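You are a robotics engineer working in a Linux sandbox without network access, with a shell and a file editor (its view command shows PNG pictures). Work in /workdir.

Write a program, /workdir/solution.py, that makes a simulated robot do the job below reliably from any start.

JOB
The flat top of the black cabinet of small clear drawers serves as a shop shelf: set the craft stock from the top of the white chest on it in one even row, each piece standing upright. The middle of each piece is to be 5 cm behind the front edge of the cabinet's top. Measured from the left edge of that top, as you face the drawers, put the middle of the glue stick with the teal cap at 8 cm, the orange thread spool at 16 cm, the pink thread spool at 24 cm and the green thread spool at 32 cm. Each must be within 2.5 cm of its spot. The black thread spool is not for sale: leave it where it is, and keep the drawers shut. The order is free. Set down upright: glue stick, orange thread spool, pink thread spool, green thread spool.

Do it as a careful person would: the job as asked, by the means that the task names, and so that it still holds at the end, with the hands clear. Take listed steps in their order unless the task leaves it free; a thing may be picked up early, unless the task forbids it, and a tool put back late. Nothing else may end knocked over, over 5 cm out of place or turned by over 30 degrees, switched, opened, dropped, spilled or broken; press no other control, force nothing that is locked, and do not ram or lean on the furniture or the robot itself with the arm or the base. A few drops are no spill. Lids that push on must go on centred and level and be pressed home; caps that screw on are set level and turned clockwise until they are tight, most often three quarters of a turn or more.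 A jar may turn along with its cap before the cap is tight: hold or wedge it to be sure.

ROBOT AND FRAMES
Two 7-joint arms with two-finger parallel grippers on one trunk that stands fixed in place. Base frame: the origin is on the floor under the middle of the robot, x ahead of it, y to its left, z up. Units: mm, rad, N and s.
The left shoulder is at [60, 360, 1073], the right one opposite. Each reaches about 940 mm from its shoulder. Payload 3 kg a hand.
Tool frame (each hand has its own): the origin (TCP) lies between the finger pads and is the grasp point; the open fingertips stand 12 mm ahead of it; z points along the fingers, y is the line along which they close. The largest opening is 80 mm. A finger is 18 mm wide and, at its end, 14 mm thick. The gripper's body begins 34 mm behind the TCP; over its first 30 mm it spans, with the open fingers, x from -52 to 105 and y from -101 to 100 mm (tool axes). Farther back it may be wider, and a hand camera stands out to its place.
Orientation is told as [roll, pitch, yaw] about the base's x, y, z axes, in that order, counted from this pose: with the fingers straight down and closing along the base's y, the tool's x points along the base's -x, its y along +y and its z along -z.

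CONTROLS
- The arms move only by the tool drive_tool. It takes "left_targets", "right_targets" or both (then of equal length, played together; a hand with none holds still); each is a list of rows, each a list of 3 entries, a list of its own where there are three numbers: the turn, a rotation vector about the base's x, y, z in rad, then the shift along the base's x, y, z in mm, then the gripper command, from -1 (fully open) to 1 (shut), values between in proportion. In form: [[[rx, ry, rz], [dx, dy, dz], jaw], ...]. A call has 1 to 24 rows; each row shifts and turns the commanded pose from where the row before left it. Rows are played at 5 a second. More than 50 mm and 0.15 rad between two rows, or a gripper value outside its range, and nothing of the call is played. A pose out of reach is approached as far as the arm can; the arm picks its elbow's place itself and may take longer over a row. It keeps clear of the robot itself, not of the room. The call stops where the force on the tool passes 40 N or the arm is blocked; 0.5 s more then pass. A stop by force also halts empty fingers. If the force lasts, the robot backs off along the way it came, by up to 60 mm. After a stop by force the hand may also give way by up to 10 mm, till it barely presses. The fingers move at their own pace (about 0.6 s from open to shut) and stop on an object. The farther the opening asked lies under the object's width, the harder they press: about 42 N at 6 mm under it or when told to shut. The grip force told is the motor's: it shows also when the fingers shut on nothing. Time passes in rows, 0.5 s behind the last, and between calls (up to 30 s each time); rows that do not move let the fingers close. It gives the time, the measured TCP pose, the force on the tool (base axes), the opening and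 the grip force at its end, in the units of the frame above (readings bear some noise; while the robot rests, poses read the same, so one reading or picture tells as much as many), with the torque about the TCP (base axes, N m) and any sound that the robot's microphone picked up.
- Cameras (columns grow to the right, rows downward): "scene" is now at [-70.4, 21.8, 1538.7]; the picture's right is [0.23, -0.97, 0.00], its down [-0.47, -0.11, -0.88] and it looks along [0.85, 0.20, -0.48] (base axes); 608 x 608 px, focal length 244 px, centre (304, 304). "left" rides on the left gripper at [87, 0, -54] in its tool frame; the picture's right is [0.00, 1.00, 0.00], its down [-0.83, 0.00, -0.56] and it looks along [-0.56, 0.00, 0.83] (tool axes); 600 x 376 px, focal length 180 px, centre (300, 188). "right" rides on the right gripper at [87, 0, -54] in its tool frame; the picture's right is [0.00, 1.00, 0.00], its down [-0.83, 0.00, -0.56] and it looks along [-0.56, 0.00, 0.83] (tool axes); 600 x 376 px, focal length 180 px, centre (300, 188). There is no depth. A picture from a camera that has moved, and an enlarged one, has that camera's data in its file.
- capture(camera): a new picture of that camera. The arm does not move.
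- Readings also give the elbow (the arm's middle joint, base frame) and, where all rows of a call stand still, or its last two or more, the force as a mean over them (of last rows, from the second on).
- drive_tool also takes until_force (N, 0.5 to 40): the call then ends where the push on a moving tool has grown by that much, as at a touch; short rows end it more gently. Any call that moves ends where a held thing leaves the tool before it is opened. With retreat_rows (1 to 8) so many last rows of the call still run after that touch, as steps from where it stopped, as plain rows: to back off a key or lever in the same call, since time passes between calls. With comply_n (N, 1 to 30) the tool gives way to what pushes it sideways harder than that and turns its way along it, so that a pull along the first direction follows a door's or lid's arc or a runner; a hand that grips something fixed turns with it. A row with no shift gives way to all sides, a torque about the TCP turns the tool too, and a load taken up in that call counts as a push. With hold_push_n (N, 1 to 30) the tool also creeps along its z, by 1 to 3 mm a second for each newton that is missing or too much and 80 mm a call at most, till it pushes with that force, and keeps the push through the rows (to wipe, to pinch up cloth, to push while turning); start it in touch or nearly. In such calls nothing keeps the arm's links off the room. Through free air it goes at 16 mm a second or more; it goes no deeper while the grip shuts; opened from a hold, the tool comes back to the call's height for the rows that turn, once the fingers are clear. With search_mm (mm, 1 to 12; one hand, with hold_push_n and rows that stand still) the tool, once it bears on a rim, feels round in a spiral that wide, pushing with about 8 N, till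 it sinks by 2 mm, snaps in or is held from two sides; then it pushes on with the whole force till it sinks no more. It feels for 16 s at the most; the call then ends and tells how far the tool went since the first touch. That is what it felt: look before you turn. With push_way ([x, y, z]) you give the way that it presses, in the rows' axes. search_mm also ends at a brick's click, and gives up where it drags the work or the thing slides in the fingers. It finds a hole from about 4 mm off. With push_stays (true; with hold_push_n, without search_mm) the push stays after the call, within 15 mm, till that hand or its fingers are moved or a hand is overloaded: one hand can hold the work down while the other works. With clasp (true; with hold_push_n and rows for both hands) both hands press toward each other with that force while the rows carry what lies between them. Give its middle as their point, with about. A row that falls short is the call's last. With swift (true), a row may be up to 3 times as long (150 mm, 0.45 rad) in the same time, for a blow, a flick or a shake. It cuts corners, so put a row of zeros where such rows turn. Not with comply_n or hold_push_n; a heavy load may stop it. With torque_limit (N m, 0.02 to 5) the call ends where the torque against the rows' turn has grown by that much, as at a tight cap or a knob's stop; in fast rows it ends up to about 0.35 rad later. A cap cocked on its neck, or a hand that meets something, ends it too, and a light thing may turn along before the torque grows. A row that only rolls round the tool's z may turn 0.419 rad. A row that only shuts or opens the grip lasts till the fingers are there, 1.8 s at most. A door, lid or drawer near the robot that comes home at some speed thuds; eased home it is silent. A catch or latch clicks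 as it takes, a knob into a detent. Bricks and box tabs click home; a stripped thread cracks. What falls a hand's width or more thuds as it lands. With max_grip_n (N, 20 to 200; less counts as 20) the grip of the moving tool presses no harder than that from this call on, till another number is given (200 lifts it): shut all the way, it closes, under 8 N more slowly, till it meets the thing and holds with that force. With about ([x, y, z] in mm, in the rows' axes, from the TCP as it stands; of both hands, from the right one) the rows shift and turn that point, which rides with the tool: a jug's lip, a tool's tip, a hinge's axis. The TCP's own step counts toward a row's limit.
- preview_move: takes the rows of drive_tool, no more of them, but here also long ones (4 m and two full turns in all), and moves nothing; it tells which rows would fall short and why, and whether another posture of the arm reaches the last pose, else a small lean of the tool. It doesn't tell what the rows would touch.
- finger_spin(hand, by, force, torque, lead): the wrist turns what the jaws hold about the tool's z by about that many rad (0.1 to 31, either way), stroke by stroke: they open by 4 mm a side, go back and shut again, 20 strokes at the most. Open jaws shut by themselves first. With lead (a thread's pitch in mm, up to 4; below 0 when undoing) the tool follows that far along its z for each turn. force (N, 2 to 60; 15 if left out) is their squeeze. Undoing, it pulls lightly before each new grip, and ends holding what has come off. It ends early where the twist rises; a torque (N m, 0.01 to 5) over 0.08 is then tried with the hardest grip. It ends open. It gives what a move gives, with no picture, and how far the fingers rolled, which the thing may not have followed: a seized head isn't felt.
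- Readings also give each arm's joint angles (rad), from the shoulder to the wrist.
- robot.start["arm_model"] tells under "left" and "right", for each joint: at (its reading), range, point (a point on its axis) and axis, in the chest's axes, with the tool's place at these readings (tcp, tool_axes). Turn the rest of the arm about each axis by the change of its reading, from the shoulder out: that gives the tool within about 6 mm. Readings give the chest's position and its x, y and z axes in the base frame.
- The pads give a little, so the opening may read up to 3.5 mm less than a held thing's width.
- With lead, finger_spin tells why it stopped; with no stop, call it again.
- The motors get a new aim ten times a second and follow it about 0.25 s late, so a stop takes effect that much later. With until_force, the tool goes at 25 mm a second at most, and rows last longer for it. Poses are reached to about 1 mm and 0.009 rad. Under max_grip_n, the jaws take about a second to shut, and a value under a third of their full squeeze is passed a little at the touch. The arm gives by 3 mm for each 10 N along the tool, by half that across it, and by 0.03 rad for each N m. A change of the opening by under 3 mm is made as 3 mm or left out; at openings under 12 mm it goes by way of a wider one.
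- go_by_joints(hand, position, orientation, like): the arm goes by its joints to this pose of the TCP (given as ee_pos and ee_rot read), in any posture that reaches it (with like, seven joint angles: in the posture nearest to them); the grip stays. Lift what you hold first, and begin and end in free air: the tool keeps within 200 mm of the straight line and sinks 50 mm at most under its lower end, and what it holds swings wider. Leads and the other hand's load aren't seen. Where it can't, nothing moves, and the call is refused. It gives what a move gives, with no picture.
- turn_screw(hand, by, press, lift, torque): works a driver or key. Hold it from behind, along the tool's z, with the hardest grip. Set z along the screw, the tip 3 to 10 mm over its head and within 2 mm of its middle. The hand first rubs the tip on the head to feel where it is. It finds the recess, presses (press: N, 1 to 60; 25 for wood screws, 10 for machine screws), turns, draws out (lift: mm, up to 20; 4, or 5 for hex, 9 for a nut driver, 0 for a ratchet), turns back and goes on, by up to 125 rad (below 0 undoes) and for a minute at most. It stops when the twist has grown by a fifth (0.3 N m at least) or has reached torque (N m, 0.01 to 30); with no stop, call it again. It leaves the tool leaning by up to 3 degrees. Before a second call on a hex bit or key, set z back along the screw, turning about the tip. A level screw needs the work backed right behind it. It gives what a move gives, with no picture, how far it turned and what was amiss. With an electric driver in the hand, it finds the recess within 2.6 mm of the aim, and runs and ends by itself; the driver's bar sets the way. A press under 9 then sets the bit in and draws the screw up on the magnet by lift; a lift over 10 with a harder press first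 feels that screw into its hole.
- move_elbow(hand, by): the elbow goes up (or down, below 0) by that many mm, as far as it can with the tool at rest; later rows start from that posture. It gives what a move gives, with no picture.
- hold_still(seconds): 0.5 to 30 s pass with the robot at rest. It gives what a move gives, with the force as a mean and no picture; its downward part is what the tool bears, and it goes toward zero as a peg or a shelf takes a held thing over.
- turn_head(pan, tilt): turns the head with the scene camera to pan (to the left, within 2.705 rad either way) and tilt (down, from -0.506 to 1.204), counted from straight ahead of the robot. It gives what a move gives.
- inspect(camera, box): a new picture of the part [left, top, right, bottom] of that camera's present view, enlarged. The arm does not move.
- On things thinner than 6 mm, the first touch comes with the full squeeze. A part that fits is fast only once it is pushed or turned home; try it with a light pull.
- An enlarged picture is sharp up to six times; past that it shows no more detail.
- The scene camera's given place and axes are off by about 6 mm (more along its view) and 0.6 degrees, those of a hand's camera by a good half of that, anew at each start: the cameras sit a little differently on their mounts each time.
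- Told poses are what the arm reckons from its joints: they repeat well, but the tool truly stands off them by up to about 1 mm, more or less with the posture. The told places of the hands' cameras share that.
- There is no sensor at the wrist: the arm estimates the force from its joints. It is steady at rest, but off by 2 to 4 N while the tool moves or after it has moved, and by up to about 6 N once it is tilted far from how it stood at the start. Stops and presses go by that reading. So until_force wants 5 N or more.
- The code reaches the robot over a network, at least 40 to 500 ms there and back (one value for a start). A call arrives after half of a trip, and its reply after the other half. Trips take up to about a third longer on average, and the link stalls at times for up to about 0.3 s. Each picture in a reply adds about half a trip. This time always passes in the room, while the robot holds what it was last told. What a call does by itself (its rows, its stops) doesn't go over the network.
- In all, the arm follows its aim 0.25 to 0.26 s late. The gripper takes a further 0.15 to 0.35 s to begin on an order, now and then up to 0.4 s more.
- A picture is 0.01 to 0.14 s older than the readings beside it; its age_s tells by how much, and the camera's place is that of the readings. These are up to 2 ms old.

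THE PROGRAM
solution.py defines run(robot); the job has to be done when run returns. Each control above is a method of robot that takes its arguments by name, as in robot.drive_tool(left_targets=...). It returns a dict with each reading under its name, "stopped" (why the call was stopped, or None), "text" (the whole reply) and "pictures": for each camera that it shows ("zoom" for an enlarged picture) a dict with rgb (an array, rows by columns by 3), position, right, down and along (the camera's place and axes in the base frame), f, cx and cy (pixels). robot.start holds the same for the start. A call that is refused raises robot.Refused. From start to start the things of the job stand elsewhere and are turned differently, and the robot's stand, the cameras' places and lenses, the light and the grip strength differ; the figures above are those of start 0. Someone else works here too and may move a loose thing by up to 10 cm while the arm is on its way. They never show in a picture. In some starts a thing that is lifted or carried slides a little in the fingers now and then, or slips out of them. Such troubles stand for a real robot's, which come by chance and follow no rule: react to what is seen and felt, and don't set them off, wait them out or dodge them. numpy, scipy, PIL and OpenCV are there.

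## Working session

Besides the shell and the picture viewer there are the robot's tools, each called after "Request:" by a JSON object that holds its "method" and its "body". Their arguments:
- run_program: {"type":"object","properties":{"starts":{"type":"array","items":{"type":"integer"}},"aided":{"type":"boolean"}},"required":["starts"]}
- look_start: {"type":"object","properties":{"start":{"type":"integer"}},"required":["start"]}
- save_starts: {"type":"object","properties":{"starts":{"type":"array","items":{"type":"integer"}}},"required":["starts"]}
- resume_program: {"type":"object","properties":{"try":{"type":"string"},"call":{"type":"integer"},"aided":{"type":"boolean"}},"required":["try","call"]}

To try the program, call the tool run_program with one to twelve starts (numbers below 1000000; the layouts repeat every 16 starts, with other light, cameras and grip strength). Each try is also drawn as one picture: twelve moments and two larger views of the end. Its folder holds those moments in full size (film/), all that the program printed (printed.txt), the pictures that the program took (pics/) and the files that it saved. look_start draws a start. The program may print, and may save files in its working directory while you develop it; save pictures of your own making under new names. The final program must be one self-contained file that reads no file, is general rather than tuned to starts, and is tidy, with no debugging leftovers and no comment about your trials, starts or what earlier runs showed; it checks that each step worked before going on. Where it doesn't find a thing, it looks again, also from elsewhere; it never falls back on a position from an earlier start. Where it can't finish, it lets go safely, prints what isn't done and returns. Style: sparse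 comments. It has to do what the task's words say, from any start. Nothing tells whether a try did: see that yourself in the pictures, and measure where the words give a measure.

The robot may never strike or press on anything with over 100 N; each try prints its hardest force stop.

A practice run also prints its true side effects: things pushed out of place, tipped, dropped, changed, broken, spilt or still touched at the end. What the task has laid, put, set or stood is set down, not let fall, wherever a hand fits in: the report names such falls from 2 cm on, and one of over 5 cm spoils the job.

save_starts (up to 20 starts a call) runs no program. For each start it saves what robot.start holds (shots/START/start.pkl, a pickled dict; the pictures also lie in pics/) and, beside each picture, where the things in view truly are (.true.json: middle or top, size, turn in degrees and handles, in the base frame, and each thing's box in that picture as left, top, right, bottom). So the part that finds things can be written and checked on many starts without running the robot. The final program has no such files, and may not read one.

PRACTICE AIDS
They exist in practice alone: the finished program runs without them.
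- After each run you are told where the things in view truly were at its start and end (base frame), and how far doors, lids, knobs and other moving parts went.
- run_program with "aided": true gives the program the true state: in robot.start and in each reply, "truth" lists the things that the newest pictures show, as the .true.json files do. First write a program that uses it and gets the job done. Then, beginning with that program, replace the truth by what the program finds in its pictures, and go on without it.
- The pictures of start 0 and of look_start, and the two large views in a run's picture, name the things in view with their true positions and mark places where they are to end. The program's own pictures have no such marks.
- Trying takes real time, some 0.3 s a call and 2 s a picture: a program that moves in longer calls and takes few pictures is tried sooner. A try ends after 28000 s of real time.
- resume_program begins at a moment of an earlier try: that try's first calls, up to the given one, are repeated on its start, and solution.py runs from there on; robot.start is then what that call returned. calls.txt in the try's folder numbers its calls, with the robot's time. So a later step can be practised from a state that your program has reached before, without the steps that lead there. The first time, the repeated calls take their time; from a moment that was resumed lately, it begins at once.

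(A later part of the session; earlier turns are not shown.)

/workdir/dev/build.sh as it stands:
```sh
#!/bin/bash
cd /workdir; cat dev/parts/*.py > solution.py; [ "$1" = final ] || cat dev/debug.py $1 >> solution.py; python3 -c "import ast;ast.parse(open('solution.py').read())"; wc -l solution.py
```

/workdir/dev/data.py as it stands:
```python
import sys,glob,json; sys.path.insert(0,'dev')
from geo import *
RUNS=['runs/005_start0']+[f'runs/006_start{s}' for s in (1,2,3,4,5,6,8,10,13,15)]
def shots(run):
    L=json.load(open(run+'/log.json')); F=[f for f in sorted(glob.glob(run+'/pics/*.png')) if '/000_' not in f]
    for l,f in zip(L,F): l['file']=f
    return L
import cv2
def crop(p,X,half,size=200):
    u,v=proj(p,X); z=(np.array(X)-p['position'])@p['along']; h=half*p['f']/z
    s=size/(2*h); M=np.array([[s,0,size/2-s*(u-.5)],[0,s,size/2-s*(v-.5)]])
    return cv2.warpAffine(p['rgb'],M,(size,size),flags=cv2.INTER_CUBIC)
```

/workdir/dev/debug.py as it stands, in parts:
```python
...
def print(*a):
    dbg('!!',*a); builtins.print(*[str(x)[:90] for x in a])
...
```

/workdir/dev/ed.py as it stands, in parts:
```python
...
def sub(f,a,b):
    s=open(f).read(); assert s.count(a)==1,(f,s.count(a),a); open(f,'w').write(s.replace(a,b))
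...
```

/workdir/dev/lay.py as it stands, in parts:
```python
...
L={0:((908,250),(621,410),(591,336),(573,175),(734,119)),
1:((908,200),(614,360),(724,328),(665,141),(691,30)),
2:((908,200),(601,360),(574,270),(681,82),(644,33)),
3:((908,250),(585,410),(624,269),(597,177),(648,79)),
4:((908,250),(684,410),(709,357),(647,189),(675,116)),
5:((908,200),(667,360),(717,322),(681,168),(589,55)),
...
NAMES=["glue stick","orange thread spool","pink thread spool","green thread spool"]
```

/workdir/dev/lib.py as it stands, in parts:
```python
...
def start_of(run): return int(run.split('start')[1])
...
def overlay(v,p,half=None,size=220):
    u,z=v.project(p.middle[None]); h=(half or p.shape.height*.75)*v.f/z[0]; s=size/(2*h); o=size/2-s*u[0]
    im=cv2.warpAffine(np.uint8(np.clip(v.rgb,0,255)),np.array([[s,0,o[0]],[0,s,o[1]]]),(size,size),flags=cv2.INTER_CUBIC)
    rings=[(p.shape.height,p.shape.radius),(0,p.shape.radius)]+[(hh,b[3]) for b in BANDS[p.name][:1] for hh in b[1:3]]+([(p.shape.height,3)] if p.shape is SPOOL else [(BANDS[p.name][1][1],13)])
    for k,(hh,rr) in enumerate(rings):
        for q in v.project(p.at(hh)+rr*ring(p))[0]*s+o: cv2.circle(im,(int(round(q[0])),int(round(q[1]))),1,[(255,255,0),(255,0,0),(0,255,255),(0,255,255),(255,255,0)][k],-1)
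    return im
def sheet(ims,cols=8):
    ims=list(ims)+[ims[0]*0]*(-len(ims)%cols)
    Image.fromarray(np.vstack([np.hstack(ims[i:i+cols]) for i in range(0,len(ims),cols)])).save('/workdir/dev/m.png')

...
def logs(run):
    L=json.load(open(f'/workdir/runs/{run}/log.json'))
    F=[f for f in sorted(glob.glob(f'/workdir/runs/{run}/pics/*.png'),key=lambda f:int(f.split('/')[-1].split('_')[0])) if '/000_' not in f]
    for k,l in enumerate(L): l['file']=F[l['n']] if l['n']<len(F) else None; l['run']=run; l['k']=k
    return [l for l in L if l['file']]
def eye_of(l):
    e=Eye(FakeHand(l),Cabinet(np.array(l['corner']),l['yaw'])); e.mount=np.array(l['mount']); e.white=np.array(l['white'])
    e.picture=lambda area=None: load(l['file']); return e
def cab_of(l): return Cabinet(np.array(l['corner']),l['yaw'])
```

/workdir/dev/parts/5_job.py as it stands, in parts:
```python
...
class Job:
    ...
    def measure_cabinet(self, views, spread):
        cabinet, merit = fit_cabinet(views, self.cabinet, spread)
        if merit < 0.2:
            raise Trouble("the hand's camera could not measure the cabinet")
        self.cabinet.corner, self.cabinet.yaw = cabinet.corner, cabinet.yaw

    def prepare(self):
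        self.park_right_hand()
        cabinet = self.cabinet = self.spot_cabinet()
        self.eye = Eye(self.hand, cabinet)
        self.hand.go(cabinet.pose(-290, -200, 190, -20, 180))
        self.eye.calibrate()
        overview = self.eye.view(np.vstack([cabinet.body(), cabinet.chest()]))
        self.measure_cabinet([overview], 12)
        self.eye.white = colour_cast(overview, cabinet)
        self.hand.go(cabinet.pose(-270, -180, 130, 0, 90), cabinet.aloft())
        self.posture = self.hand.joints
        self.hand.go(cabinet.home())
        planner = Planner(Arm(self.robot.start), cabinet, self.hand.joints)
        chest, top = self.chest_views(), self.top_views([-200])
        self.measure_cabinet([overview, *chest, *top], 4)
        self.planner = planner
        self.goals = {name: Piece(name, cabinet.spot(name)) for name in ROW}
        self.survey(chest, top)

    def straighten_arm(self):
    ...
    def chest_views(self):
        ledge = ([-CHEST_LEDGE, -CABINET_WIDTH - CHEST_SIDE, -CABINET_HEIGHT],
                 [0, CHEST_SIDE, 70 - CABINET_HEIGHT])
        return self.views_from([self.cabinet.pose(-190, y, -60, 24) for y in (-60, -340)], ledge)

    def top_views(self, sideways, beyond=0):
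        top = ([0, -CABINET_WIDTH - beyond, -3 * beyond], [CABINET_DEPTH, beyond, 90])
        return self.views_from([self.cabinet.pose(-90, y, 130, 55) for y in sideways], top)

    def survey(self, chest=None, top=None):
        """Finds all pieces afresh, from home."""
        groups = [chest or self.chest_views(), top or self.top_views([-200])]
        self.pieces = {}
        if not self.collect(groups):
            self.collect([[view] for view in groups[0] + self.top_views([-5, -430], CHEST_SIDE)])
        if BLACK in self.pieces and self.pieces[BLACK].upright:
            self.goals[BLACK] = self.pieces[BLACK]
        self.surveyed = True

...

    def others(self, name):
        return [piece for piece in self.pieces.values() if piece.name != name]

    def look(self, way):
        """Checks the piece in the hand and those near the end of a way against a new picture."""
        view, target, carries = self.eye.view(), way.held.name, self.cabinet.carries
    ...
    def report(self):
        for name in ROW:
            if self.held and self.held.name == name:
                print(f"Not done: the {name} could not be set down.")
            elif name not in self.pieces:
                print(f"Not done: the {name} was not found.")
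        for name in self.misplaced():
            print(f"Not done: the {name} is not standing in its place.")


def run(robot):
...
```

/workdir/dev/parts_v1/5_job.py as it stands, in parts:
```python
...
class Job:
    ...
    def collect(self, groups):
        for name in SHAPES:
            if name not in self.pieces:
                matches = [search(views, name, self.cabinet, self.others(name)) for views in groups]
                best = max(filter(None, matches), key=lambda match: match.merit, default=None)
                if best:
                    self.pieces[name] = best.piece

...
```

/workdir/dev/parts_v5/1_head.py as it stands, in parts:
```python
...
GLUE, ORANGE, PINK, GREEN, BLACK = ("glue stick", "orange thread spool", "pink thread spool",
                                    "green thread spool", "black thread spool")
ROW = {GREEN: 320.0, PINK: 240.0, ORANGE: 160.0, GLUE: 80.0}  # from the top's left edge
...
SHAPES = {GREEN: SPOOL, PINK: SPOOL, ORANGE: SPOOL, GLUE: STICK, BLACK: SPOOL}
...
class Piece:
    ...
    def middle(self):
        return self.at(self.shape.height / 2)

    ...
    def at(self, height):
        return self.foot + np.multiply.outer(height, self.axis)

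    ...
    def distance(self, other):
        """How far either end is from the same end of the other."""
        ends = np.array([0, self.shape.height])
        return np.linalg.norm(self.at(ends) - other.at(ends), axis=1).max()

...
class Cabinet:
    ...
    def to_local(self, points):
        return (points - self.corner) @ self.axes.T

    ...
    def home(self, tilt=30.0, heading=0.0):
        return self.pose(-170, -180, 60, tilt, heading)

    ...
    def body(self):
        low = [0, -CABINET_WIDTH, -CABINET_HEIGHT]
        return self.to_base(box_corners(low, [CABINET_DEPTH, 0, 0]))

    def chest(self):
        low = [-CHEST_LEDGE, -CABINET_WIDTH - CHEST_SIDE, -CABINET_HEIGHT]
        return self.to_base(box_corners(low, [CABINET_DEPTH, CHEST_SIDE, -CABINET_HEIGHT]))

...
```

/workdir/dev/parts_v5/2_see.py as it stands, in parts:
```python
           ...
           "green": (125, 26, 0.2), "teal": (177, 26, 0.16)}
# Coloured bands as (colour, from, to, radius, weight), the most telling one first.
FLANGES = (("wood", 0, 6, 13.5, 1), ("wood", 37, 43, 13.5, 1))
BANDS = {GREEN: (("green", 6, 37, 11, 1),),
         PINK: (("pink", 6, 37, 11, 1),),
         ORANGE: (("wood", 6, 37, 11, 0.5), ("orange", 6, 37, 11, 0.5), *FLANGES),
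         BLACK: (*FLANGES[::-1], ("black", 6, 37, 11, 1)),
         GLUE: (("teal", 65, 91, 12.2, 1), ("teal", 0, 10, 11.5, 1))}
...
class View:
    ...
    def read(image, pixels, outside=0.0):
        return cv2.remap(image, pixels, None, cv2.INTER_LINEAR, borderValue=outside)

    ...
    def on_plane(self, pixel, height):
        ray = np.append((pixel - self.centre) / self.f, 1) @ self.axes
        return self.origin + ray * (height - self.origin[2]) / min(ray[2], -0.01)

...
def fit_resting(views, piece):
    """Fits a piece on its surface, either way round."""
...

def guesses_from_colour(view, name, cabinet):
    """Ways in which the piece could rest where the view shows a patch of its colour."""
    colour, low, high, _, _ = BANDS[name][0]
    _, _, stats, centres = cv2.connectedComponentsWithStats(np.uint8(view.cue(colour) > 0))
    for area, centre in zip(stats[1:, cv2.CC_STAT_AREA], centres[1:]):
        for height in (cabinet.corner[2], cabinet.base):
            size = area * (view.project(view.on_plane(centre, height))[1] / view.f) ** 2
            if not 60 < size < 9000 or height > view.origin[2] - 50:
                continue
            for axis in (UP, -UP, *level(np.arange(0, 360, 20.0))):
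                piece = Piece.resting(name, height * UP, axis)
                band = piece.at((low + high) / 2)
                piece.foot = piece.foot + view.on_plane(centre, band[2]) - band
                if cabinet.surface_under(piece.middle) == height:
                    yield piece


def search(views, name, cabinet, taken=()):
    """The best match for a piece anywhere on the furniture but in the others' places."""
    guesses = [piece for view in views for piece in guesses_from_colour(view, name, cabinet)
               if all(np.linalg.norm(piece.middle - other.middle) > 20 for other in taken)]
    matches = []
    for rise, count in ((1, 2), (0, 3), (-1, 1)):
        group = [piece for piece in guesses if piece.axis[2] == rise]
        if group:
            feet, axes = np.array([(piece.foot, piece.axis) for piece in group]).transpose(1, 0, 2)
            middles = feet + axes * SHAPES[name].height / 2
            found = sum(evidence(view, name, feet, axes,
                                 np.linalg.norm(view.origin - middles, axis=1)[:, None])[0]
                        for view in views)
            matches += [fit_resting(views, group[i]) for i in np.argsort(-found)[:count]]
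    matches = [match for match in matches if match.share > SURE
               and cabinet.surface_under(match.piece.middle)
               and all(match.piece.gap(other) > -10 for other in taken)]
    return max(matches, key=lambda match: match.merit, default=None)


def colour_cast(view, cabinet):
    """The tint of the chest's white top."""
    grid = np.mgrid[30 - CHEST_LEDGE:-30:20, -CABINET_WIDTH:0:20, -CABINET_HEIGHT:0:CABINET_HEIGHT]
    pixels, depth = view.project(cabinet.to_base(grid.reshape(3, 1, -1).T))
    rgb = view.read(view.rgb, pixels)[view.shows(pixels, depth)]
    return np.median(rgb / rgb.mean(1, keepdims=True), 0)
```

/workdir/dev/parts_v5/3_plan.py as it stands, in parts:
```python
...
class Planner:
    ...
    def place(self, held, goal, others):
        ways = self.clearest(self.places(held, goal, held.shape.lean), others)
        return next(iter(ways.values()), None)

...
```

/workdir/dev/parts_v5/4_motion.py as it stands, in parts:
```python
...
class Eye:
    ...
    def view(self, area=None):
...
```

View /workdir/runs/039_start67/film.png

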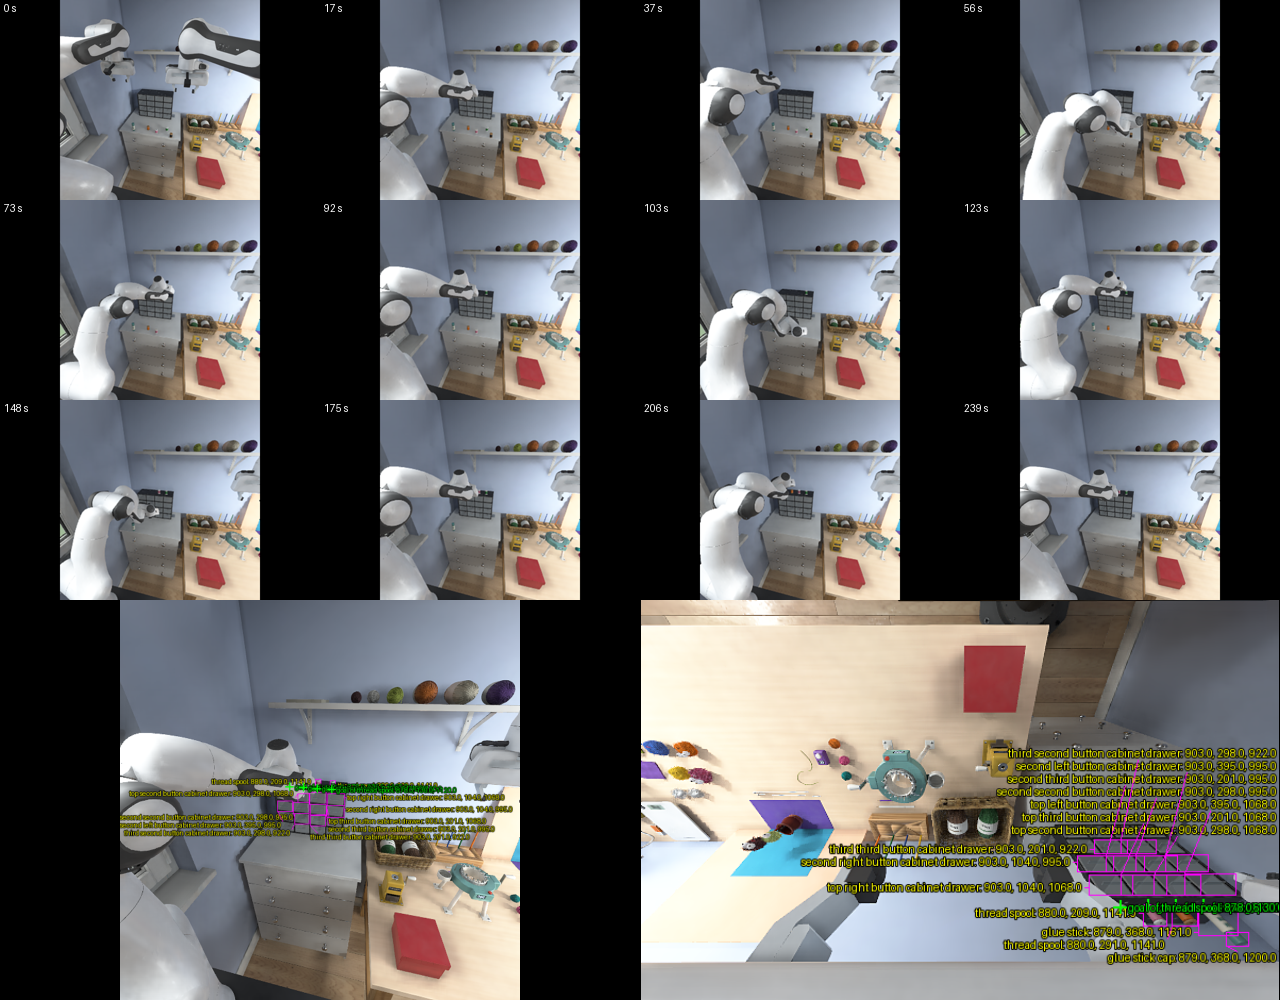

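View /workdir/runs/039_start67/pics/006_zoom.png

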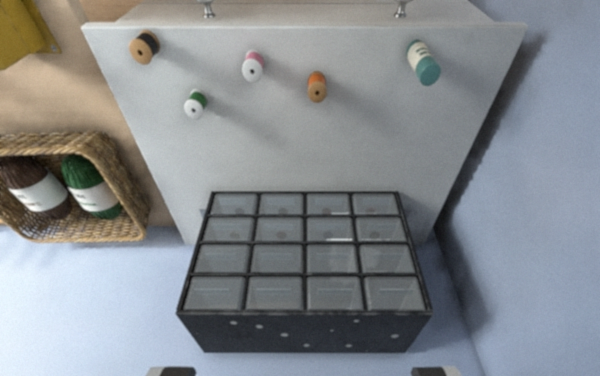

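View /workdir/runs/039_start67/pics/018_zoom.png

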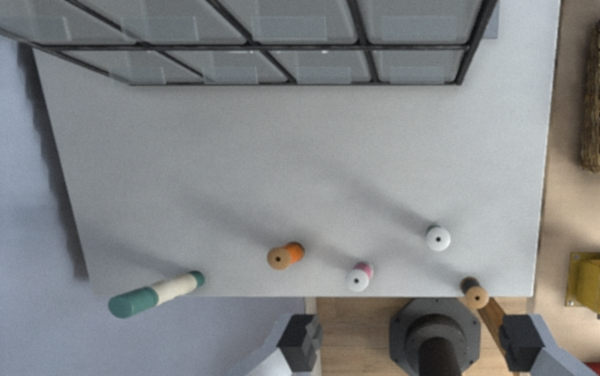

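```bash
cd /workdir; export OMP_NUM_THREADS=1; ls -d runs/*/ | sed 's/runs\///; s/_start.*//' | uniq -c | tail -22 | tr '\n' ' '; echo
cat > dev/t14.py <<'E'
exec(open('/workdir/dev/lib.py').read())
from multiprocessing import Pool
def one(run):
    try: L=logs(run)
    except Exception as e: return run+' nolog'
    if len(L)<5: return run+' short'
    last=L[4]; cab=cab_of(last); V=[]
    for l in L[:3]:
        l=dict(l,corner=last['corner'],yaw=last['yaw'],white=last['white']); V.append(eye_of(l).view())
    s=start_of(run)%16; c=LAY[s][0]; T={n:np.array(p) for n,p in zip(NAMES,LAY[s][1:])}; T[BLACK]=np.array([c[0]-297,c[1]-220])
    out=run; taken=[]
    for n in SHAPES:
        ms=[search(g,n,cab,taken) for g in (V[1:3],V[:1],V[:3])]
        out+=f' | {n[:3]} '+' '.join(f'{m.share:.2f}/{np.linalg.norm(m.piece.middle[:2]-T[n]):.0f}{"" if m.piece.upright else "!"}' if m else 'none' for m in ms)
        best=next(filter(None,ms),None)
        if best and n!=BLACK: taken.append(best.piece)
    return out
if __name__=='__main__':
    runs=[r.split('/')[-1] for b in sys.argv[1:] for r in sorted(glob.glob(f'/workdir/runs/{b}_start*'))]
    print('\n'.join(Pool(2).map(one,runs,chunksize=1)))
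E
time python3 dev/t14.py 031 034 038; cat dev/lay.py | head -30
```

```text
      2 018       6 019       4 020       4 021       1 022       4 023       8 024       1 025       1 026       1 027       1 028       1 029       1 030       8 031       2 032       4 033       6 034       2 035       3 036       3 037       8 038      12 039 
031_start40 | gre 0.79/1 0.54/2 0.64/0 | pin 0.86/0 0.83/2 0.81/1 | ora 0.84/1 0.78/2 0.76/0 | glu 0.83/2 0.72/1 0.74/1 | bla 0.72/52 0.74/51 0.69/51
031_start41 | gre 0.66/1 0.64/0 0.63/1 | pin 0.64/0 0.84/1 0.70/0 | ora 0.71/1 0.79/1 0.73/1 | glu 0.68/2 0.72/1 0.69/2 | bla none 0.78/35 0.55/36
031_start42 | gre 0.46/2 0.76/5 none | pin 0.61/3 0.83/5 0.48/3! | ora 0.83/2 0.83/5 0.58/2 | glu 0.79/1 0.76/4 0.64/1 | bla 0.46/45 0.76/39 none
031_start43 | gre 0.68/2 0.70/2 0.61/1 | pin 0.67/1 0.88/2 0.67/1 | ora 0.71/1 0.91/2 0.73/1 | glu 0.78/2 0.81/2 0.74/1 | bla 0.69/74 0.78/76 0.66/75
031_start44 | gre 0.53/3 0.65/1 0.54/2 | pin 0.66/2 0.80/1 0.68/1 | ora 0.77/2 0.84/1 0.76/1 | glu 0.74/1 0.65/2 0.69/0 | bla 0.59/35 0.68/37 0.59/35
031_start45 | gre 0.78/1 0.68/1 0.73/1 | pin 0.82/1 0.81/1 0.81/1 | ora 0.77/2 0.80/2 0.78/2 | glu 0.73/2 0.75/2 0.74/2 | bla 0.65/7 0.80/7 0.70/7
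031_start46 | gre 0.82/2 0.61/2 0.74/2 | pin 0.81/1 0.63/2 0.74/1 | ora 0.94/1 0.90/2 0.91/1 | glu 0.77/1 0.77/2 0.77/2 | bla 0.63/5 0.81/6 0.69/6
031_start47 | gre 0.79/3 0.62/2 0.70/2 | pin 0.85/3 0.78/2 0.81/2 | ora 0.88/2 0.90/1 0.88/2 | glu 0.74/2 0.69/1 0.72/1 | bla 0.59/32 0.83/31 0.64/32
034_start49 | gre 0.73/3 0.74/3 none | pin 0.77/3 0.78/3 0.46/2 | ora 0.87/3 0.81/3 0.59/3 | glu 0.75/4 0.77/2 0.63/2 | bla 0.58/6 0.83/8 none
034_start50 | gre 0.80/1 0.77/1 0.79/1 | pin 0.86/1 0.78/2 0.83/1 | ora 0.70/1 0.88/1 0.76/1 | glu 0.80/1 0.76/1 0.79/1 | bla 0.55/21 0.80/21 0.63/21
034_start51 | gre 0.83/2 0.83/3 0.61/2 | pin 0.81/2 0.91/3 0.64/1 | ora 0.83/2 0.89/2 0.76/1 | glu 0.77/2 0.79/1 0.73/1 | bla 0.56/37 0.88/39 0.57/37
034_start52 | gre 0.81/2 0.74/1 0.74/2 | pin 0.74/2 0.83/1 0.74/1 | ora 0.90/1 0.84/1 0.87/1 | glu 0.89/1 0.78/2 0.85/1 | bla 0.72/64 0.80/63 0.72/63
034_start53 | gre 0.63/1 0.80/1 0.67/1 | pin 0.87/1 0.81/1 0.83/1 | ora 0.89/1 0.83/1 0.87/1 | glu 0.81/1 0.67/1 0.76/1 | bla 0.69/46 0.78/46 0.71/46
034_start54 | gre 0.90/2 0.83/1 0.81/1 | pin 0.88/3 0.87/0 0.80/2 | ora 0.81/3 0.84/0 0.78/2 | glu 0.71/3 0.83/1 0.73/2 | bla 0.55/2 0.82/2 0.57/2
038_start55 | gre 0.63/4 0.77/4 none | pin 0.62/3 0.93/4 none | ora 0.71/3 0.92/3 0.53/0 | glu 0.72/3 0.76/4 0.57/2 | bla none 0.63/9 none
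038_start56 | gre 0.60/3 0.80/1 0.60/3 | pin 0.70/1 0.91/3 0.75/2 | ora 0.72/1 0.83/1 0.73/0 | glu 0.79/1 0.84/2 0.77/1 | bla 0.62/50 0.78/51 0.66/50
038_start57 | gre 0.49/3 0.66/4 none | pin 0.57/2 0.86/3 0.46/2 | ora 0.72/0 0.81/4 0.60/1 | glu 0.71/1 0.74/4 0.63/2 | bla none 0.81/34 none
038_start58 | gre 0.60/1 0.65/4 0.50/2 | pin 0.62/1 0.83/3 0.56/2 | ora 0.70/3 0.78/2 0.64/1 | glu 0.59/2 0.63/2 0.56/0 | bla 0.55/42 0.67/41 0.50/41
038_start59 | gre 0.75/1 0.49/2 0.53/0 | pin 0.66/1 0.72/2 0.58/0 | ora 0.69/1 0.85/3 0.66/1 | glu 0.79/2 0.62/2 0.68/0 | bla 0.69/77 0.58/76 0.56/77
038_start60 | gre 0.53/3 0.59/1 0.48/2 | pin 0.67/2 0.75/1 0.63/1 | ora 0.71/2 0.76/1 0.68/1 | glu 0.73/2 0.64/1 0.67/1 | bla 0.57/35 0.67/38 0.53/36
038_start61 | gre 0.63/4 0.69/4 none | pin 0.60/4 0.82/4 0.57/3! | ora 0.60/3 0.82/3 0.58/2! | glu 0.52/5 0.66/4 0.46/1 | bla none 0.75/10 none
038_start62 | gre 0.64/6! 0.47/0 none | pin none 0.70/1 0.48/1 | ora 0.68/1 0.71/2 0.65/0 | glu 0.74/1 0.68/3 0.70/2 | bla none 0.75/5 0.52/6
import numpy as np
L={0:((908,250),(621,410),(591,336),(573,175),(734,119)),
1:((908,200),(614,360),(724,328),(665,141),(691,30)),
2:((908,200),(601,360),(574,270),(681,82),(644,33)),
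3:((908,250),(585,410),(624,269),(597,177),(648,79)),
4:((908,250),(684,410),(709,357),(647,189),(675,116)),
5:((908,200),(667,360),(717,322),(681,168),(589,55)),
6:((958,200),(672,360),(775,246),(711,164),(781,84)),
7:((908,200),(615,360),(578,230),(599,92),(676,69)),
8:((958,250),(722,410),(736,346),(627,166),(833,88)),
9:((908,200),(585,360),(666,272),(597,79),(742,39)),
10:((908,200),(648,327),(719,295),(680,111),(600,58)),
11:((908,200),(697,360),(578,308),(602,104),(719,83)),
12:((908,200),(648,333),(617,244),(615,125),(585,34)),
13:((908,200),(614,360),(703,230),(686,111),(770,88)),
14:((908,250),(616,410),(705,313),(657,160),(747,113)),
15:((908,200),(591,360),(668,275),(681,122),(652,38))}
NAMES=["glue stick","orange thread spool","pink thread spool","green thread spool"]
real	3m0.311s
user	5m55.885s
sys	0m0.522s
```

```bash
cd /workdir; diff <(cat dev/parts/*.py) solution.py && echo same; diff -r dev/parts dev/parts_v5 && echo same5; cat dev/ed.py; grep -h "^survey" runs/038_start{55,57,61,62}/dbg.txt | cut -c1-330 | head -20; grep -h "^cabinet" runs/038_start{55,57,61,62,56}/dbg.txt
```

```text
same
same5
H,S,P,M,J=[f'/workdir/dev/parts/{x}.py' for x in ('1_head','2_see','3_plan','4_motion','5_job')]
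def sub(f,a,b):
    s=open(f).read(); assert s.count(a)==1,(f,s.count(a),a); open(f,'w').write(s.replace(a,b))
def between(f,a,b,new):
    s=open(f).read(); i=s.index(a); j=s.index(b,i) if b else len(s); open(f,'w').write(s[:i]+new+s[j:])
survey gre [676.7  65.  839.4] [  0.   0. 100.] | pin [599.4  89.3 839.4] [  0.   0. 100.] | ora [579.6 228.  839.4] [  0.   0. 100.] | glu [617.9 358.3 863.4] [  0.   0. 100.] | bla [603.2 -26.8 839.4] [  0.   0. 100.] |
survey gre [ 881.3   74.  1139.4] [  0.   0. 100.] | pin [ 881.5  156.2 1139.4] [  0.   0. 100.] | ora [ 882.3  235.8 1139.4] [  0.   0. 100.] | glu [ 884.   318.3 1163.4] [  0.   0. 100.] | bla [605.1 -23.5 839.4] [  0.   0. 100.] |
survey gre [741.6  41.5 844.7] [  0.   0. 100.] | pin [598.3  80.7 844.7] [  0.   0. 100.] | ora [665.7 272.3 844.7] [  0.   0. 100.] | glu [584.6 359.5 868.7] [  0.   0. 100.] | bla [578.1 -14.  844.7] [  0.   0. 100.] |
survey gre [ 876.1   83.4 1144.7] [  0.   0. 100.] | pin [ 873.4  161.3 1144.7] [  0.   0. 100.] | ora [ 875.2  240.6 1144.7] [  0.   0. 100.] | glu [ 873.2  319.4 1168.7] [  0.   0. 100.] |
survey gre [766.9  84.9 843.5] [  0.   0. 100.] | pin [683.1 108.8 843.5] [  0.   0. 100.] | ora [702.9 226.5 843.5] [  0.   0. 100.] | glu [616.9 355.8 867.5] [  0.   0. 100.] | bla [603.2 -20.8 843.5] [  0.   0. 100.] |
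survey gre [767.9  85.1 843.5] [  0.   0. 100.] | pin [647.1 218.4 835.7] [-93. -36.   0.] | ora [702.8 226.8 843.5] [  0.   0. 100.] | glu [617.3 356.1 867.5] [  0.   0. 100.] | bla [601.8 -20.6 843.5] [  0.   0. 100.] |
survey gre [ 871.7   78.4 1143.5] [  0.   0. 100.] | pin [647.1 218.6 835.7] [-94. -34.   0.] | ora [702.6 226.7 843.5] [  0.   0. 100.] | glu [741.3 394.9 834.2] [-100.   -8.    0.] | bla [601.6 -21.2 843.5] [  0.   0. 100.] |
survey gre [ 871.5   78.9 1143.5] [  0.   0. 100.] | pin [ 884.6  158.3 1143.5] [  0.   0. 100.] | ora [ 875.5  237.2 1143.5] [  0.   0. 100.] | glu [ 878.3  316.6 1167.5] [  0.   0. 100.] | bla [602.3 -21.  843.5] [  0.   0. 100.] |
survey gre [743.9 118.2 845. ] [  -0.   -0. -100.] | ora [704.3 313.5 845. ] [  0.   0. 100.] | glu [617.  410.6 869. ] [  0.   0. 100.] | pin [655.3 164.8 845. ] [  0.   0. 100.] | bla [606.4  32.4 845. ] [  0.   0. 100.] |
survey gre [ 875.   132.1 1145. ] [  0.   0. 100.] | pin [ 873.9  210.3 1145. ] [  0.   0. 100.] | ora [ 873.3  288.2 1145. ] [  0.   0. 100.] | glu [ 874.2  366.5 1169. ] [  0.   0. 100.] | bla [606.  32. 845.] [  0.   0. 100.] |
cabinet [ 830.4  402.  1117.5] -0.7 mount [ 88.4   4.3 -59.7]
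cabinet [ 831.7  398.8 1117.9] -0.6 mount [ 88.4   4.3 -59.7]
cabinet [ 832.   396.5 1121. ] 0.1 mount [ 90.1   0.  -58. ]
cabinet [ 826.2  399.7 1123.2] 0.2 mount [ 90.1   0.  -58. ]
cabinet [ 832.9  402.5 1119.8] -0.6 mount [ 84.1   1.8 -49.6]
cabinet [ 828.1  400.2 1122. ] -0.8 mount [ 84.1   1.8 -49.6]
cabinet [ 833.2  448.7 1121.5] -0.3 mount [ 85.4   3.7 -56.2]
cabinet [ 828.5  450.1 1123.5] -0.4 mount [ 85.4   3.7 -56.2]
cabinet [ 883.6  449.8 1120.9] -0.3 mount [ 87.7   2.3 -48.7]
cabinet [ 877.4  449.9 1123. ] -0.3 mount [ 87.7   2.3 -48.7]
```

```bash
cd /workdir; export OMP_NUM_THREADS=1
cat > dev/t15.py <<'E'
exec(open('/workdir/dev/lib.py').read())
from multiprocessing import Pool
def views(run):
    L=logs(run); last=L[4]; cab=cab_of(last)
    return cab,[eye_of(dict(l,corner=last['corner'],yaw=last['yaw'],white=last['white'])).view() for l in L[:3]]
def one(run):
    cab,V=views(run)
    b=search(V[:1],BLACK,cab).piece; out=run+f' {cab.to_local(b.middle)[:2]} '
    ims=[overlay(V[0],b,size=150)]
    for g in (V[1:3],V[1:2],V[2:3]):
        m=fit_resting(g,b); s=search(g,BLACK,cab)
        out+=f' | hint {m.share:.2f} {m.possible:.0f} d{m.piece.distance(b):.0f} search '+(f'{s.share:.2f} d{s.piece.distance(b):.0f}' if s else 'none')
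        if len(g)==1: ims.append(overlay(g[0],m.piece,size=150))
    return out,ims
if __name__=='__main__':
    R=Pool(2).map(one,sys.argv[1:],chunksize=1)
    print('\n'.join(r[0] for r in R)); sheet([i for r in R for i in r[1]],9)
E
time python3 dev/t15.py 031_start41 031_start42 038_start55 038_start57 038_start61 038_start62 034_start51 034_start54 038_start60
```

```text
031_start41 [-250.5 -417.9]  | hint 0.45 2847 d1 search 0.47 d303 | hint 0.35 1475 d1 search 0.77 d306 | hint 0.63 1378 d2 search none
031_start42 [-195.2 -451.7]  | hint 0.46 2816 d6 search 0.57 d357 | hint 0.60 1440 d10 search 0.87 d356 | hint 0.77 1354 d6 search 0.77 d6
038_start55 [-253.7 -168.9]  | hint 0.44 2784 d6 search none | hint 0.54 1319 d4 search 0.61 d261 | hint 0.45 1449 d7 search 0.66 d257
038_start57 [-250.7 -421.5]  | hint 0.40 2872 d6 search 0.48 d308 | hint 0.43 1506 d9 search 0.77 d311 | hint 0.63 1377 d4 search none
038_start61 [-220.  -417.2]  | hint 0.44 2788 d7 search none | hint 0.48 1444 d8 search 0.66 d262 | hint 0.75 1342 d7 search 0.75 d7
038_start62 [-219.5 -419.3]  | hint 0.45 2812 d2 search none | hint 0.49 1491 d5 search 0.76 d300 | hint 0.73 1331 d0 search 0.73 d0
034_start51 [-255.  -418.4]  | hint 0.56 2843 d4 search 0.56 d4 | hint 0.51 1461 d4 search 0.57 d242 | hint 0.67 1380 d4 search 0.55 d242
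034_start54 [-211.1 -419.3]  | hint 0.55 2797 d4 search 0.55 d4 | hint 0.53 1450 d6 search 0.73 d287 | hint 0.78 1337 d2 search 0.78 d2
038_start60 [-189.1 -446.6]  | hint 0.57 2836 d4 search 0.57 d4 | hint 0.53 1492 d6 search 0.53 d6 | hint 0.69 1352 d3 search 0.69 d3
real	0m16.700s
user	0m30.452s
sys	0m0.289s
```

View /workdir/dev/m.png

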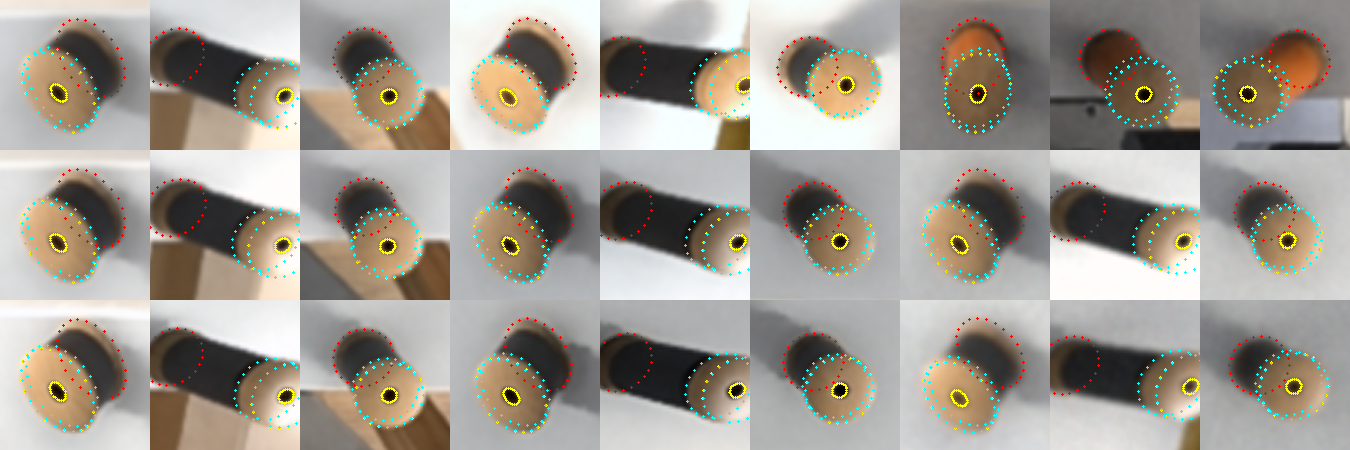

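```bash
cd /workdir/dev; export OMP_NUM_THREADS=1
python3 - <<'E'
from ed import *
sub(S,'''# Coloured bands as (colour, from, to, radius, weight), the most telling one first.''','''# Coloured bands as (colour, from, to, radius, weight), the most telling ones first.''')
sub(S,'''         BLACK: (*FLANGES[::-1], ("black", 6, 37, 11, 1)),''','''         BLACK: (FLANGES[1], ("black", 6, 37, 11, 1), FLANGES[0]),''')
sub(S,'''def guesses_from_colour(view, name, cabinet):
    """Ways in which the piece could rest where the view shows a patch of its colour."""
    colour, low, high, _, _ = BANDS[name][0]
''','''def guesses_from_band(view, name, band, cabinet):
    """Ways in which the piece could rest where the view shows the colour of one of its bands."""
    colour, low, high, _, _ = band
''')
sub(S,'''                band = piece.at((low + high) / 2)
                piece.foot = piece.foot + view.on_plane(centre, band[2]) - band
''','''                middle = piece.at((low + high) / 2)
                piece.foot = piece.foot + view.on_plane(centre, middle[2]) - middle
''')
sub(S,'''    guesses = [piece for view in views for piece in guesses_from_colour(view, name, cabinet)
''','''    guesses = [piece for view, band in product(views, BANDS[name][:2])
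               for piece in guesses_from_band(view, name, band, cabinet)
''')
sub(J,'''        overview = self.eye.view(np.vstack([cabinet.body(), cabinet.chest()]))
        self.measure_cabinet([overview], 12)
        self.eye.white = colour_cast(overview, cabinet)
''','''        furniture = np.vstack([cabinet.body(), cabinet.chest()])
        glance = self.eye.view(furniture)
        self.measure_cabinet([glance], 12)
        self.eye.white = colour_cast(glance, cabinet)
        overview = self.eye.view(furniture)
''')
sub(J,'''        self.survey(chest, top)
''','''        self.survey(chest, top, [overview])
''')
sub(J,'''    def survey(self, chest=None, top=None):
        """Finds all pieces afresh, from home."""
        groups = [chest or self.chest_views(), top or self.top_views([-200])]
''','''    def survey(self, *groups):
        """Finds all pieces afresh, from home. The first group of views is that of the chest."""
        groups = groups or (self.chest_views(), self.top_views([-200]))
''')
sub(J,'''    def others(self, name):
        return [piece for piece in self.pieces.values() if piece.name != name]
''','''    def others(self, name):
        """The pieces to keep clear of. An unseen black spool may still be in its place."""
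        pieces = {BLACK: self.goals.get(BLACK), **self.pieces}
        return [piece for piece in pieces.values() if piece and piece.name != name]
''')
sub(J,'''        for name in ROW:
            if self.held and''','''        for name in SHAPES:
            if self.held and''')
E
grep -n "self.pieces.values()" parts/5_job.py; grep -n "BANDS\[" parts/*.py lib.py
cat > t16.py <<'E'
# the whole first survey, replayed: pair+overview, then single views
exec(open('/workdir/dev/lib.py').read())
from multiprocessing import Pool
def one(run):
    L=logs(run); last=L[4]; cab=cab_of(last)
    V=[eye_of(dict(l,corner=last['corner'],yaw=last['yaw'],white=last['white'])).view() for l in L[:3]]
    s=start_of(run)%16; T={n:np.array(p) for n,p in zip(NAMES,LAY[s][1:])}
    out=run[4:]; taken=[]; t=time.process_time()
    for n in SHAPES:
        gs=(V[1:3],V[:1])+((V[1:2],V[2:3]) if n==BLACK else ())
        ms=[search(g,n,cab,taken) for g in gs]
        best=max(filter(None,ms[:2]),key=lambda m:m.merit,default=None)
        ref=T.get(n,ms[1].piece.middle[:2] if ms[1] else 0)
        if n==BLACK or not all(ms) or not all(m.piece.upright and np.linalg.norm(m.piece.middle[:2]-ref)<7 for m in ms):
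            out+=f' | {n[:3]} '+' '.join(f'{m.share:.2f}/{np.linalg.norm(m.piece.middle[:2]-ref):.0f}{"" if m.piece.upright else "!"}{"*"*(m is best)}' if m else 'none' for m in ms)
        if best: taken.append(best.piece)
    return out+f' {time.process_time()-t:.0f}s'
if __name__=='__main__':
    runs=[r.split('/')[-1] for b in sys.argv[1:] for r in sorted(glob.glob(f'/workdir/runs/{b}_start*'))]
    print('\n'.join(Pool(2).map(one,runs,chunksize=1)))
E
time python3 t16.py 031 034 038
```

```text
75:        hand, planner, pieces = self.hand, self.planner, self.pieces.values()
132:        nearby = [piece for piece in self.pieces.values()
parts/2_see.py:184:    for colour, low, high, radius, weight in BANDS[name]:
parts/2_see.py:251:    return (view.cue(BANDS[piece.name][0][0])[around] > 0.25).sum() / scale ** 2
parts/2_see.py:321:    guesses = [piece for view, band in product(views, BANDS[name][:2])
lib.py:26:    rings=[(p.shape.height,p.shape.radius),(0,p.shape.radius)]+[(hh,b[3]) for b in BANDS[p.name][:1] for hh in b[1:3]]+([(p.shape.height,3)] if p.shape is SPOOL else [(BANDS[p.name][1][1],13)])
start40 | bla 0.72/2* 0.74/0 0.67/2 0.79/2 10s
start41 | bla none 0.78/0* none 0.63/2 9s
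start42 | bla 0.46/6* 0.76/0 0.60/10 0.77/6 10s
start43 | bla 0.69/3* 0.78/0 0.66/3 0.80/2 10s
start44 | bla 0.59/2* 0.68/0 0.58/4 0.70/1 10s
start45 | bla 0.65/0* 0.80/0 0.54/0 0.77/0 11s
start46 | bla 0.63/1* 0.81/0 0.54/1 0.76/2 10s
start47 | bla 0.59/2* 0.83/0 0.50/3 0.73/1 11s
start49 | bla 0.58/6* 0.83/0 0.53/8 0.77/6 12s
start50 | bla 0.55/0* 0.80/0 0.51/0 0.60/1 11s
start51 | bla 0.56/4* 0.88/0 0.51/4 0.67/4 11s
start52 | bla 0.72/2* 0.80/0 0.69/4 0.83/1 11s
start53 | bla 0.69/1* 0.78/0 0.65/3 0.82/1 9s
start54 | bla 0.55/4* 0.82/0 0.53/6 0.78/2 11s
start55 | bla none 0.63/0* 0.61/10 0.66/7 8s
start56 | bla 0.62/1* 0.78/0 0.64/3 0.79/1 11s
start57 | bla none 0.81/0* none 0.63/4 9s
start58 | bla 0.55/4* 0.67/0 0.50/4 0.61/4 11s
start59 | bla 0.69/4* 0.58/0 0.64/5 0.80/4 10s
start60 | bla 0.57/4* 0.67/0 0.53/6 0.69/3 8s
start61 | bla none 0.75/0* 0.48/8 0.75/7 11s
start62 | gre 0.64/6!* 0.47/0 | pin none 0.70/1* | bla none 0.75/0* 0.49/5 0.73/0 7s
real	1m54.645s
user	3m42.929s
sys	0m0.448s
```

```bash
cd /workdir/dev; python3 - <<'E'
from ed import *
sub(J,'''hand, planner, pieces = self.hand, self.planner, self.pieces.values()''','''hand, planner, pieces = self.hand, self.planner, self.others()''')
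sub(J,'''    def others(self, name):
''','''    def others(self, name=None):
''')
E
./build.sh; awk 'length>100{print FILENAME": "FNR}' parts/*.py
```

```text
1525 solution.py
```

Request:
{"method": "run_program", "body": {"starts": [67,57,64]}}

```text
start 67: the program ran to its end; ended at 243 s after 146 calls; force stops 0; side effects: none; picture: runs/040_start67/film.png
truly, at the start (base frame, mm): glue stick middle [585.0, 410.0, 861.0], turned -90.0 degrees; button cabinet top top [908.0, 250.0, 1120.0], turned -90.0 degrees; thread spool middle [624.0, 269.0, 841.0], turned 26.0 degrees; thread spool middle [597.0, 177.0, 841.0], turned -101.0 degrees; thread spool middle [648.0, 79.0, 841.0], turned -101.0 degrees
truly, at the end (base frame, mm): glue stick middle [879.0, 370.0, 1161.0], turned -98.0 degrees; button cabinet top top [908.0, 250.0, 1120.0], turned -90.0 degrees; thread spool middle [879.0, 289.0, 1141.0], turned 11.0 degrees; thread spool middle [879.0, 210.0, 1141.0], turned -124.0 degrees; thread spool middle [879.0, 130.0, 1141.0], turned 139.0 degrees; glue stick cap middle [879.0, 370.0, 1200.0], turned -98.0 degrees; top second button cabinet drawer middle [903.0, 298.0, 1068.0], slid to 0.0 (shut 0.0, open 125.0); top third button cabinet drawer middle [903.0, 201.0, 1068.0], slid to 0.0 (shut 0.0, open 125.0); top left button cabinet drawer middle [903.0, 395.0, 1068.0], slid to 0.0 (shut 0.0, open 125.0); second second button cabinet drawer middle [903.0, 298.0, 995.0], slid to 0.0 (shut 0.0, open 125.0); second third button cabinet drawer middle [903.0, 201.0, 995.0], slid to 0.0 (shut 0.0, open 125.0); top right button cabinet drawer middle [903.0, 104.0, 1068.0], slid to 0.0 (shut 0.0, open 125.0); second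 left button cabinet drawer middle [903.0, 395.0, 995.0], slid to 0.0 (shut 0.0, open 125.0); second right button cabinet drawer middle [903.0, 104.0, 995.0], slid to 0.0 (shut 0.0, open 125.0); third second button cabinet drawer middle [903.0, 298.0, 922.0], slid to 0.0 (shut 0.0, open 125.0); third third button cabinet drawer middle [903.0, 201.0, 922.0], slid to 0.0 (shut 0.0, open 125.0)
truly, parts that move: pattern book front half turns from 0 (shut) to 180 (open) degrees: -0 at the start, -0 to -0 on the way, -0 at the end; top second button cabinet drawer slides from 0 (shut) to 125 (open) mm: 0 at the start, 0 to 0 on the way, 0 at the end; top third button cabinet drawer slides from 0 (shut) to 125 (open) mm: 0 at the start, 0 to 0 on the way, 0 at the end; top left button cabinet drawer slides from 0 (shut) to 125 (open) mm: 0 at the start, 0 to 0 on the way, 0 at the end; top right button cabinet drawer slides from 0 (shut) to 125 (open) mm: 0 at the start, 0 to 0 on the way, 0 at the end; second second button cabinet drawer slides from 0 (shut) to 125 (open) mm: 0 at the start, 0 to 0 on the way, 0 at the end; second third button cabinet drawer slides from 0 (shut) to 125 (open) mm: 0 at the start, 0 to 0 on the way, 0 at the end; second left button cabinet drawer slides from 0 (shut) to 125 (open) mm: 0 at the start, 0 to 0 on the way, 0 at the end

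start 57: the program ran to its end; ended at 242 s after 140 calls; force stops 0; side effects: none; picture: runs/040_start57/film.png
truly, at the start (base frame, mm): glue stick middle [585.0, 360.0, 861.0], turned -90.0 degrees; button cabinet top top [908.0, 200.0, 1120.0], turned -90.0 degrees; thread spool middle [666.0, 272.0, 841.0], turned 18.0 degrees; thread spool middle [597.0, 79.0, 841.0], turned -9.0 degrees; thread spool middle [742.0, 39.0, 841.0], turned -123.0 degrees; right window sash middle [142.0, 652.0, 1540.0], turned to 0.0 degrees (shut 0.0, open 80.0); part-used ball of yarn middle [820.0, -10.0, 1561.0], turned 50.0 degrees
truly, at the end (base frame, mm): glue stick middle [876.0, 319.0, 1161.0], turned -105.0 degrees; button cabinet top top [908.0, 200.0, 1120.0], turned -90.0 degrees; thread spool middle [876.0, 239.0, 1141.0], turned -50.0 degrees; thread spool middle [876.0, 159.0, 1141.0], turned -71.0 degrees; thread spool middle [879.0, 80.0, 1141.0], turned -161.0 degrees; glue stick cap middle [876.0, 319.0, 1200.0], turned -105.0 degrees; top second button cabinet drawer middle [903.0, 248.0, 1068.0], slid to 0.0 (shut 0.0, open 125.0); top third button cabinet drawer middle [903.0, 151.0, 1068.0], slid to 0.0 (shut 0.0, open 125.0); top left button cabinet drawer middle [903.0, 345.0, 1068.0], slid to 0.0 (shut 0.0, open 125.0); second second button cabinet drawer middle [903.0, 248.0, 995.0], slid to 0.0 (shut 0.0, open 125.0); second third button cabinet drawer middle [903.0, 151.0, 995.0], slid to 0.0 (shut 0.0, open 125.0); top right button cabinet drawer middle [903.0, 54.0, 1068.0], slid to 0.0 (shut 0.0, open 125.0); second left button cabinet drawer middle [903.0, 345.0, 995.0], slid to 0.0 (shut 0.0, open 125.0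); second right button cabinet drawer middle [903.0, 54.0, 995.0], slid to 0.0 (shut 0.0, open 125.0); third second button cabinet drawer middle [903.0, 248.0, 922.0], slid to 0.0 (shut 0.0, open 125.0); third third button cabinet drawer middle [903.0, 151.0, 922.0], slid to 0.0 (shut 0.0, open 125.0)
truly, parts that move: right window sash turns from 0 (shut) to 80 (open) degrees: 0 at the start, 0 to 0 on the way, 0 at the end; pattern book front half turns from 0 (shut) to 180 (open) degrees: -0 at the start, -0 to -0 on the way, -0 at the end; top second button cabinet drawer slides from 0 (shut) to 125 (open) mm: 0 at the start, 0 to 0 on the way, 0 at the end; top third button cabinet drawer slides from 0 (shut) to 125 (open) mm: 0 at the start, 0 to 0 on the way, 0 at the end; top left button cabinet drawer slides from 0 (shut) to 125 (open) mm: 0 at the start, 0 to 0 on the way, 0 at the end; top right button cabinet drawer slides from 0 (shut) to 125 (open) mm: 0 at the start, 0 to 0 on the way, 0 at the end; second second button cabinet drawer slides from 0 (shut) to 125 (open) mm: 0 at the start, 0 to 0 on the way, 0 at the end; second third button cabinet drawer slides from 0 (shut) to 125 (open) mm: 0 at the start, 0 to 0 on the way, 0 at the end

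start 64: the program ran to its end; ended at 645 s after 328 calls; force stops 0; side effects: none; picture: runs/040_start64/film.png
truly, at the start (base frame, mm): glue stick middle [621.0, 410.0, 861.0], turned -90.0 degrees; button cabinet top top [908.0, 250.0, 1120.0], turned -90.0 degrees; thread spool middle [591.0, 336.0, 841.0], turned -107.0 degrees; thread spool middle [573.0, 175.0, 841.0], turned 176.0 degrees; thread spool middle [734.0, 119.0, 841.0], turned -27.0 degrees; knitting pattern book middle [875.0, 250.0, 1543.0], turned -90.0 degrees; pattern book front half middle [875.0, 250.0, 1549.0], turned to -0.0 degrees (shut 0.0, open 180.0); glue stick cap middle [621.0, 410.0, 900.0], turned -90.0 degrees; top left button cabinet drawer middle [903.0, 395.0, 1068.0], slid to 0.0 (shut 0.0, open 125.0); top second button cabinet drawer middle [903.0, 298.0, 1068.0], slid to 0.0 (shut 0.0, open 125.0)
truly, at the end (base frame, mm): glue stick middle [878.0, 369.0, 1161.0], turned -97.0 degrees; button cabinet top top [908.0, 250.0, 1120.0], turned -90.0 degrees; thread spool middle [878.0, 288.0, 1141.0], turned -136.0 degrees; thread spool middle [877.0, 208.0, 1141.0], turned 154.0 degrees; thread spool middle [876.0, 128.0, 1141.0], turned -3.0 degrees; glue stick cap middle [878.0, 369.0, 1200.0], turned -97.0 degrees; top second button cabinet drawer middle [903.0, 298.0, 1068.0], slid to 0.0 (shut 0.0, open 125.0); top third button cabinet drawer middle [903.0, 201.0, 1068.0], slid to 0.0 (shut 0.0, open 125.0); top left button cabinet drawer middle [903.0, 395.0, 1068.0], slid to 0.0 (shut 0.0, open 125.0); second second button cabinet drawer middle [903.0, 298.0, 995.0], slid to 0.0 (shut 0.0, open 125.0); second third button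 cabinet drawer middle [903.0, 201.0, 995.0], slid to 0.0 (shut 0.0, open 125.0); top right button cabinet drawer middle [903.0, 104.0, 1068.0], slid to 0.0 (shut 0.0, open 125.0); second left button cabinet drawer middle [903.0, 395.0, 995.0], slid to 0.0 (shut 0.0, open 125.0); second right button cabinet drawer middle [903.0, 104.0, 995.0], slid to 0.0 (shut 0.0, open 125.0); third second button cabinet drawer middle [903.0, 298.0, 922.0], slid to 0.0 (shut 0.0, open 125.0); third third button cabinet drawer middle [903.0, 201.0, 922.0], slid to 0.0 (shut 0.0, open 125.0)
truly, parts that move: pattern book front half turns from 0 (shut) to 180 (open) degrees: -0 at the start, -0 to -0 on the way, -0 at the end; top left button cabinet drawer slides from 0 (shut) to 125 (open) mm: 0 at the start, 0 to 0 on the way, 0 at the end; top second button cabinet drawer slides from 0 (shut) to 125 (open) mm: 0 at the start, 0 to 0 on the way, 0 at the end; top third button cabinet drawer slides from 0 (shut) to 125 (open) mm: 0 at the start, 0 to 0 on the way, 0 at the end; top right button cabinet drawer slides from 0 (shut) to 125 (open) mm: 0 at the start, 0 to 0 on the way, 0 at the end; second second button cabinet drawer slides from 0 (shut) to 125 (open) mm: 0 at the start, 0 to 0 on the way, 0 at the end; second third button cabinet drawer slides from 0 (shut) to 125 (open) mm: 0 at the start, 0 to 0 on the way, 0 at the end; second left button cabinet drawer slides from 0 (shut) to 125 (open) mm: 0 at the start, 0 to 0 on the way, 0 at the end
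the hand stopped on its way: stopped in row 11 (left hand): the held thing left the tool; 
the green thread spool has shifted
the hand stopped on its way: stopped in row 18 (left hand): the held thing left the tool; 
the hand stopped on its way: stopped in row 14 (left hand): the held thing left the tool; 
the green thread spool left the fingers
the green thread spool has shifted
the hand stopped on its way: stopped in row 13 (left hand): the held thing left the tool; 
the hand stopped on its way: stopped in row 6 (left hand): the held thing left the tool; t
the green thread spool left the fingers
the green thread spool has shifted
```

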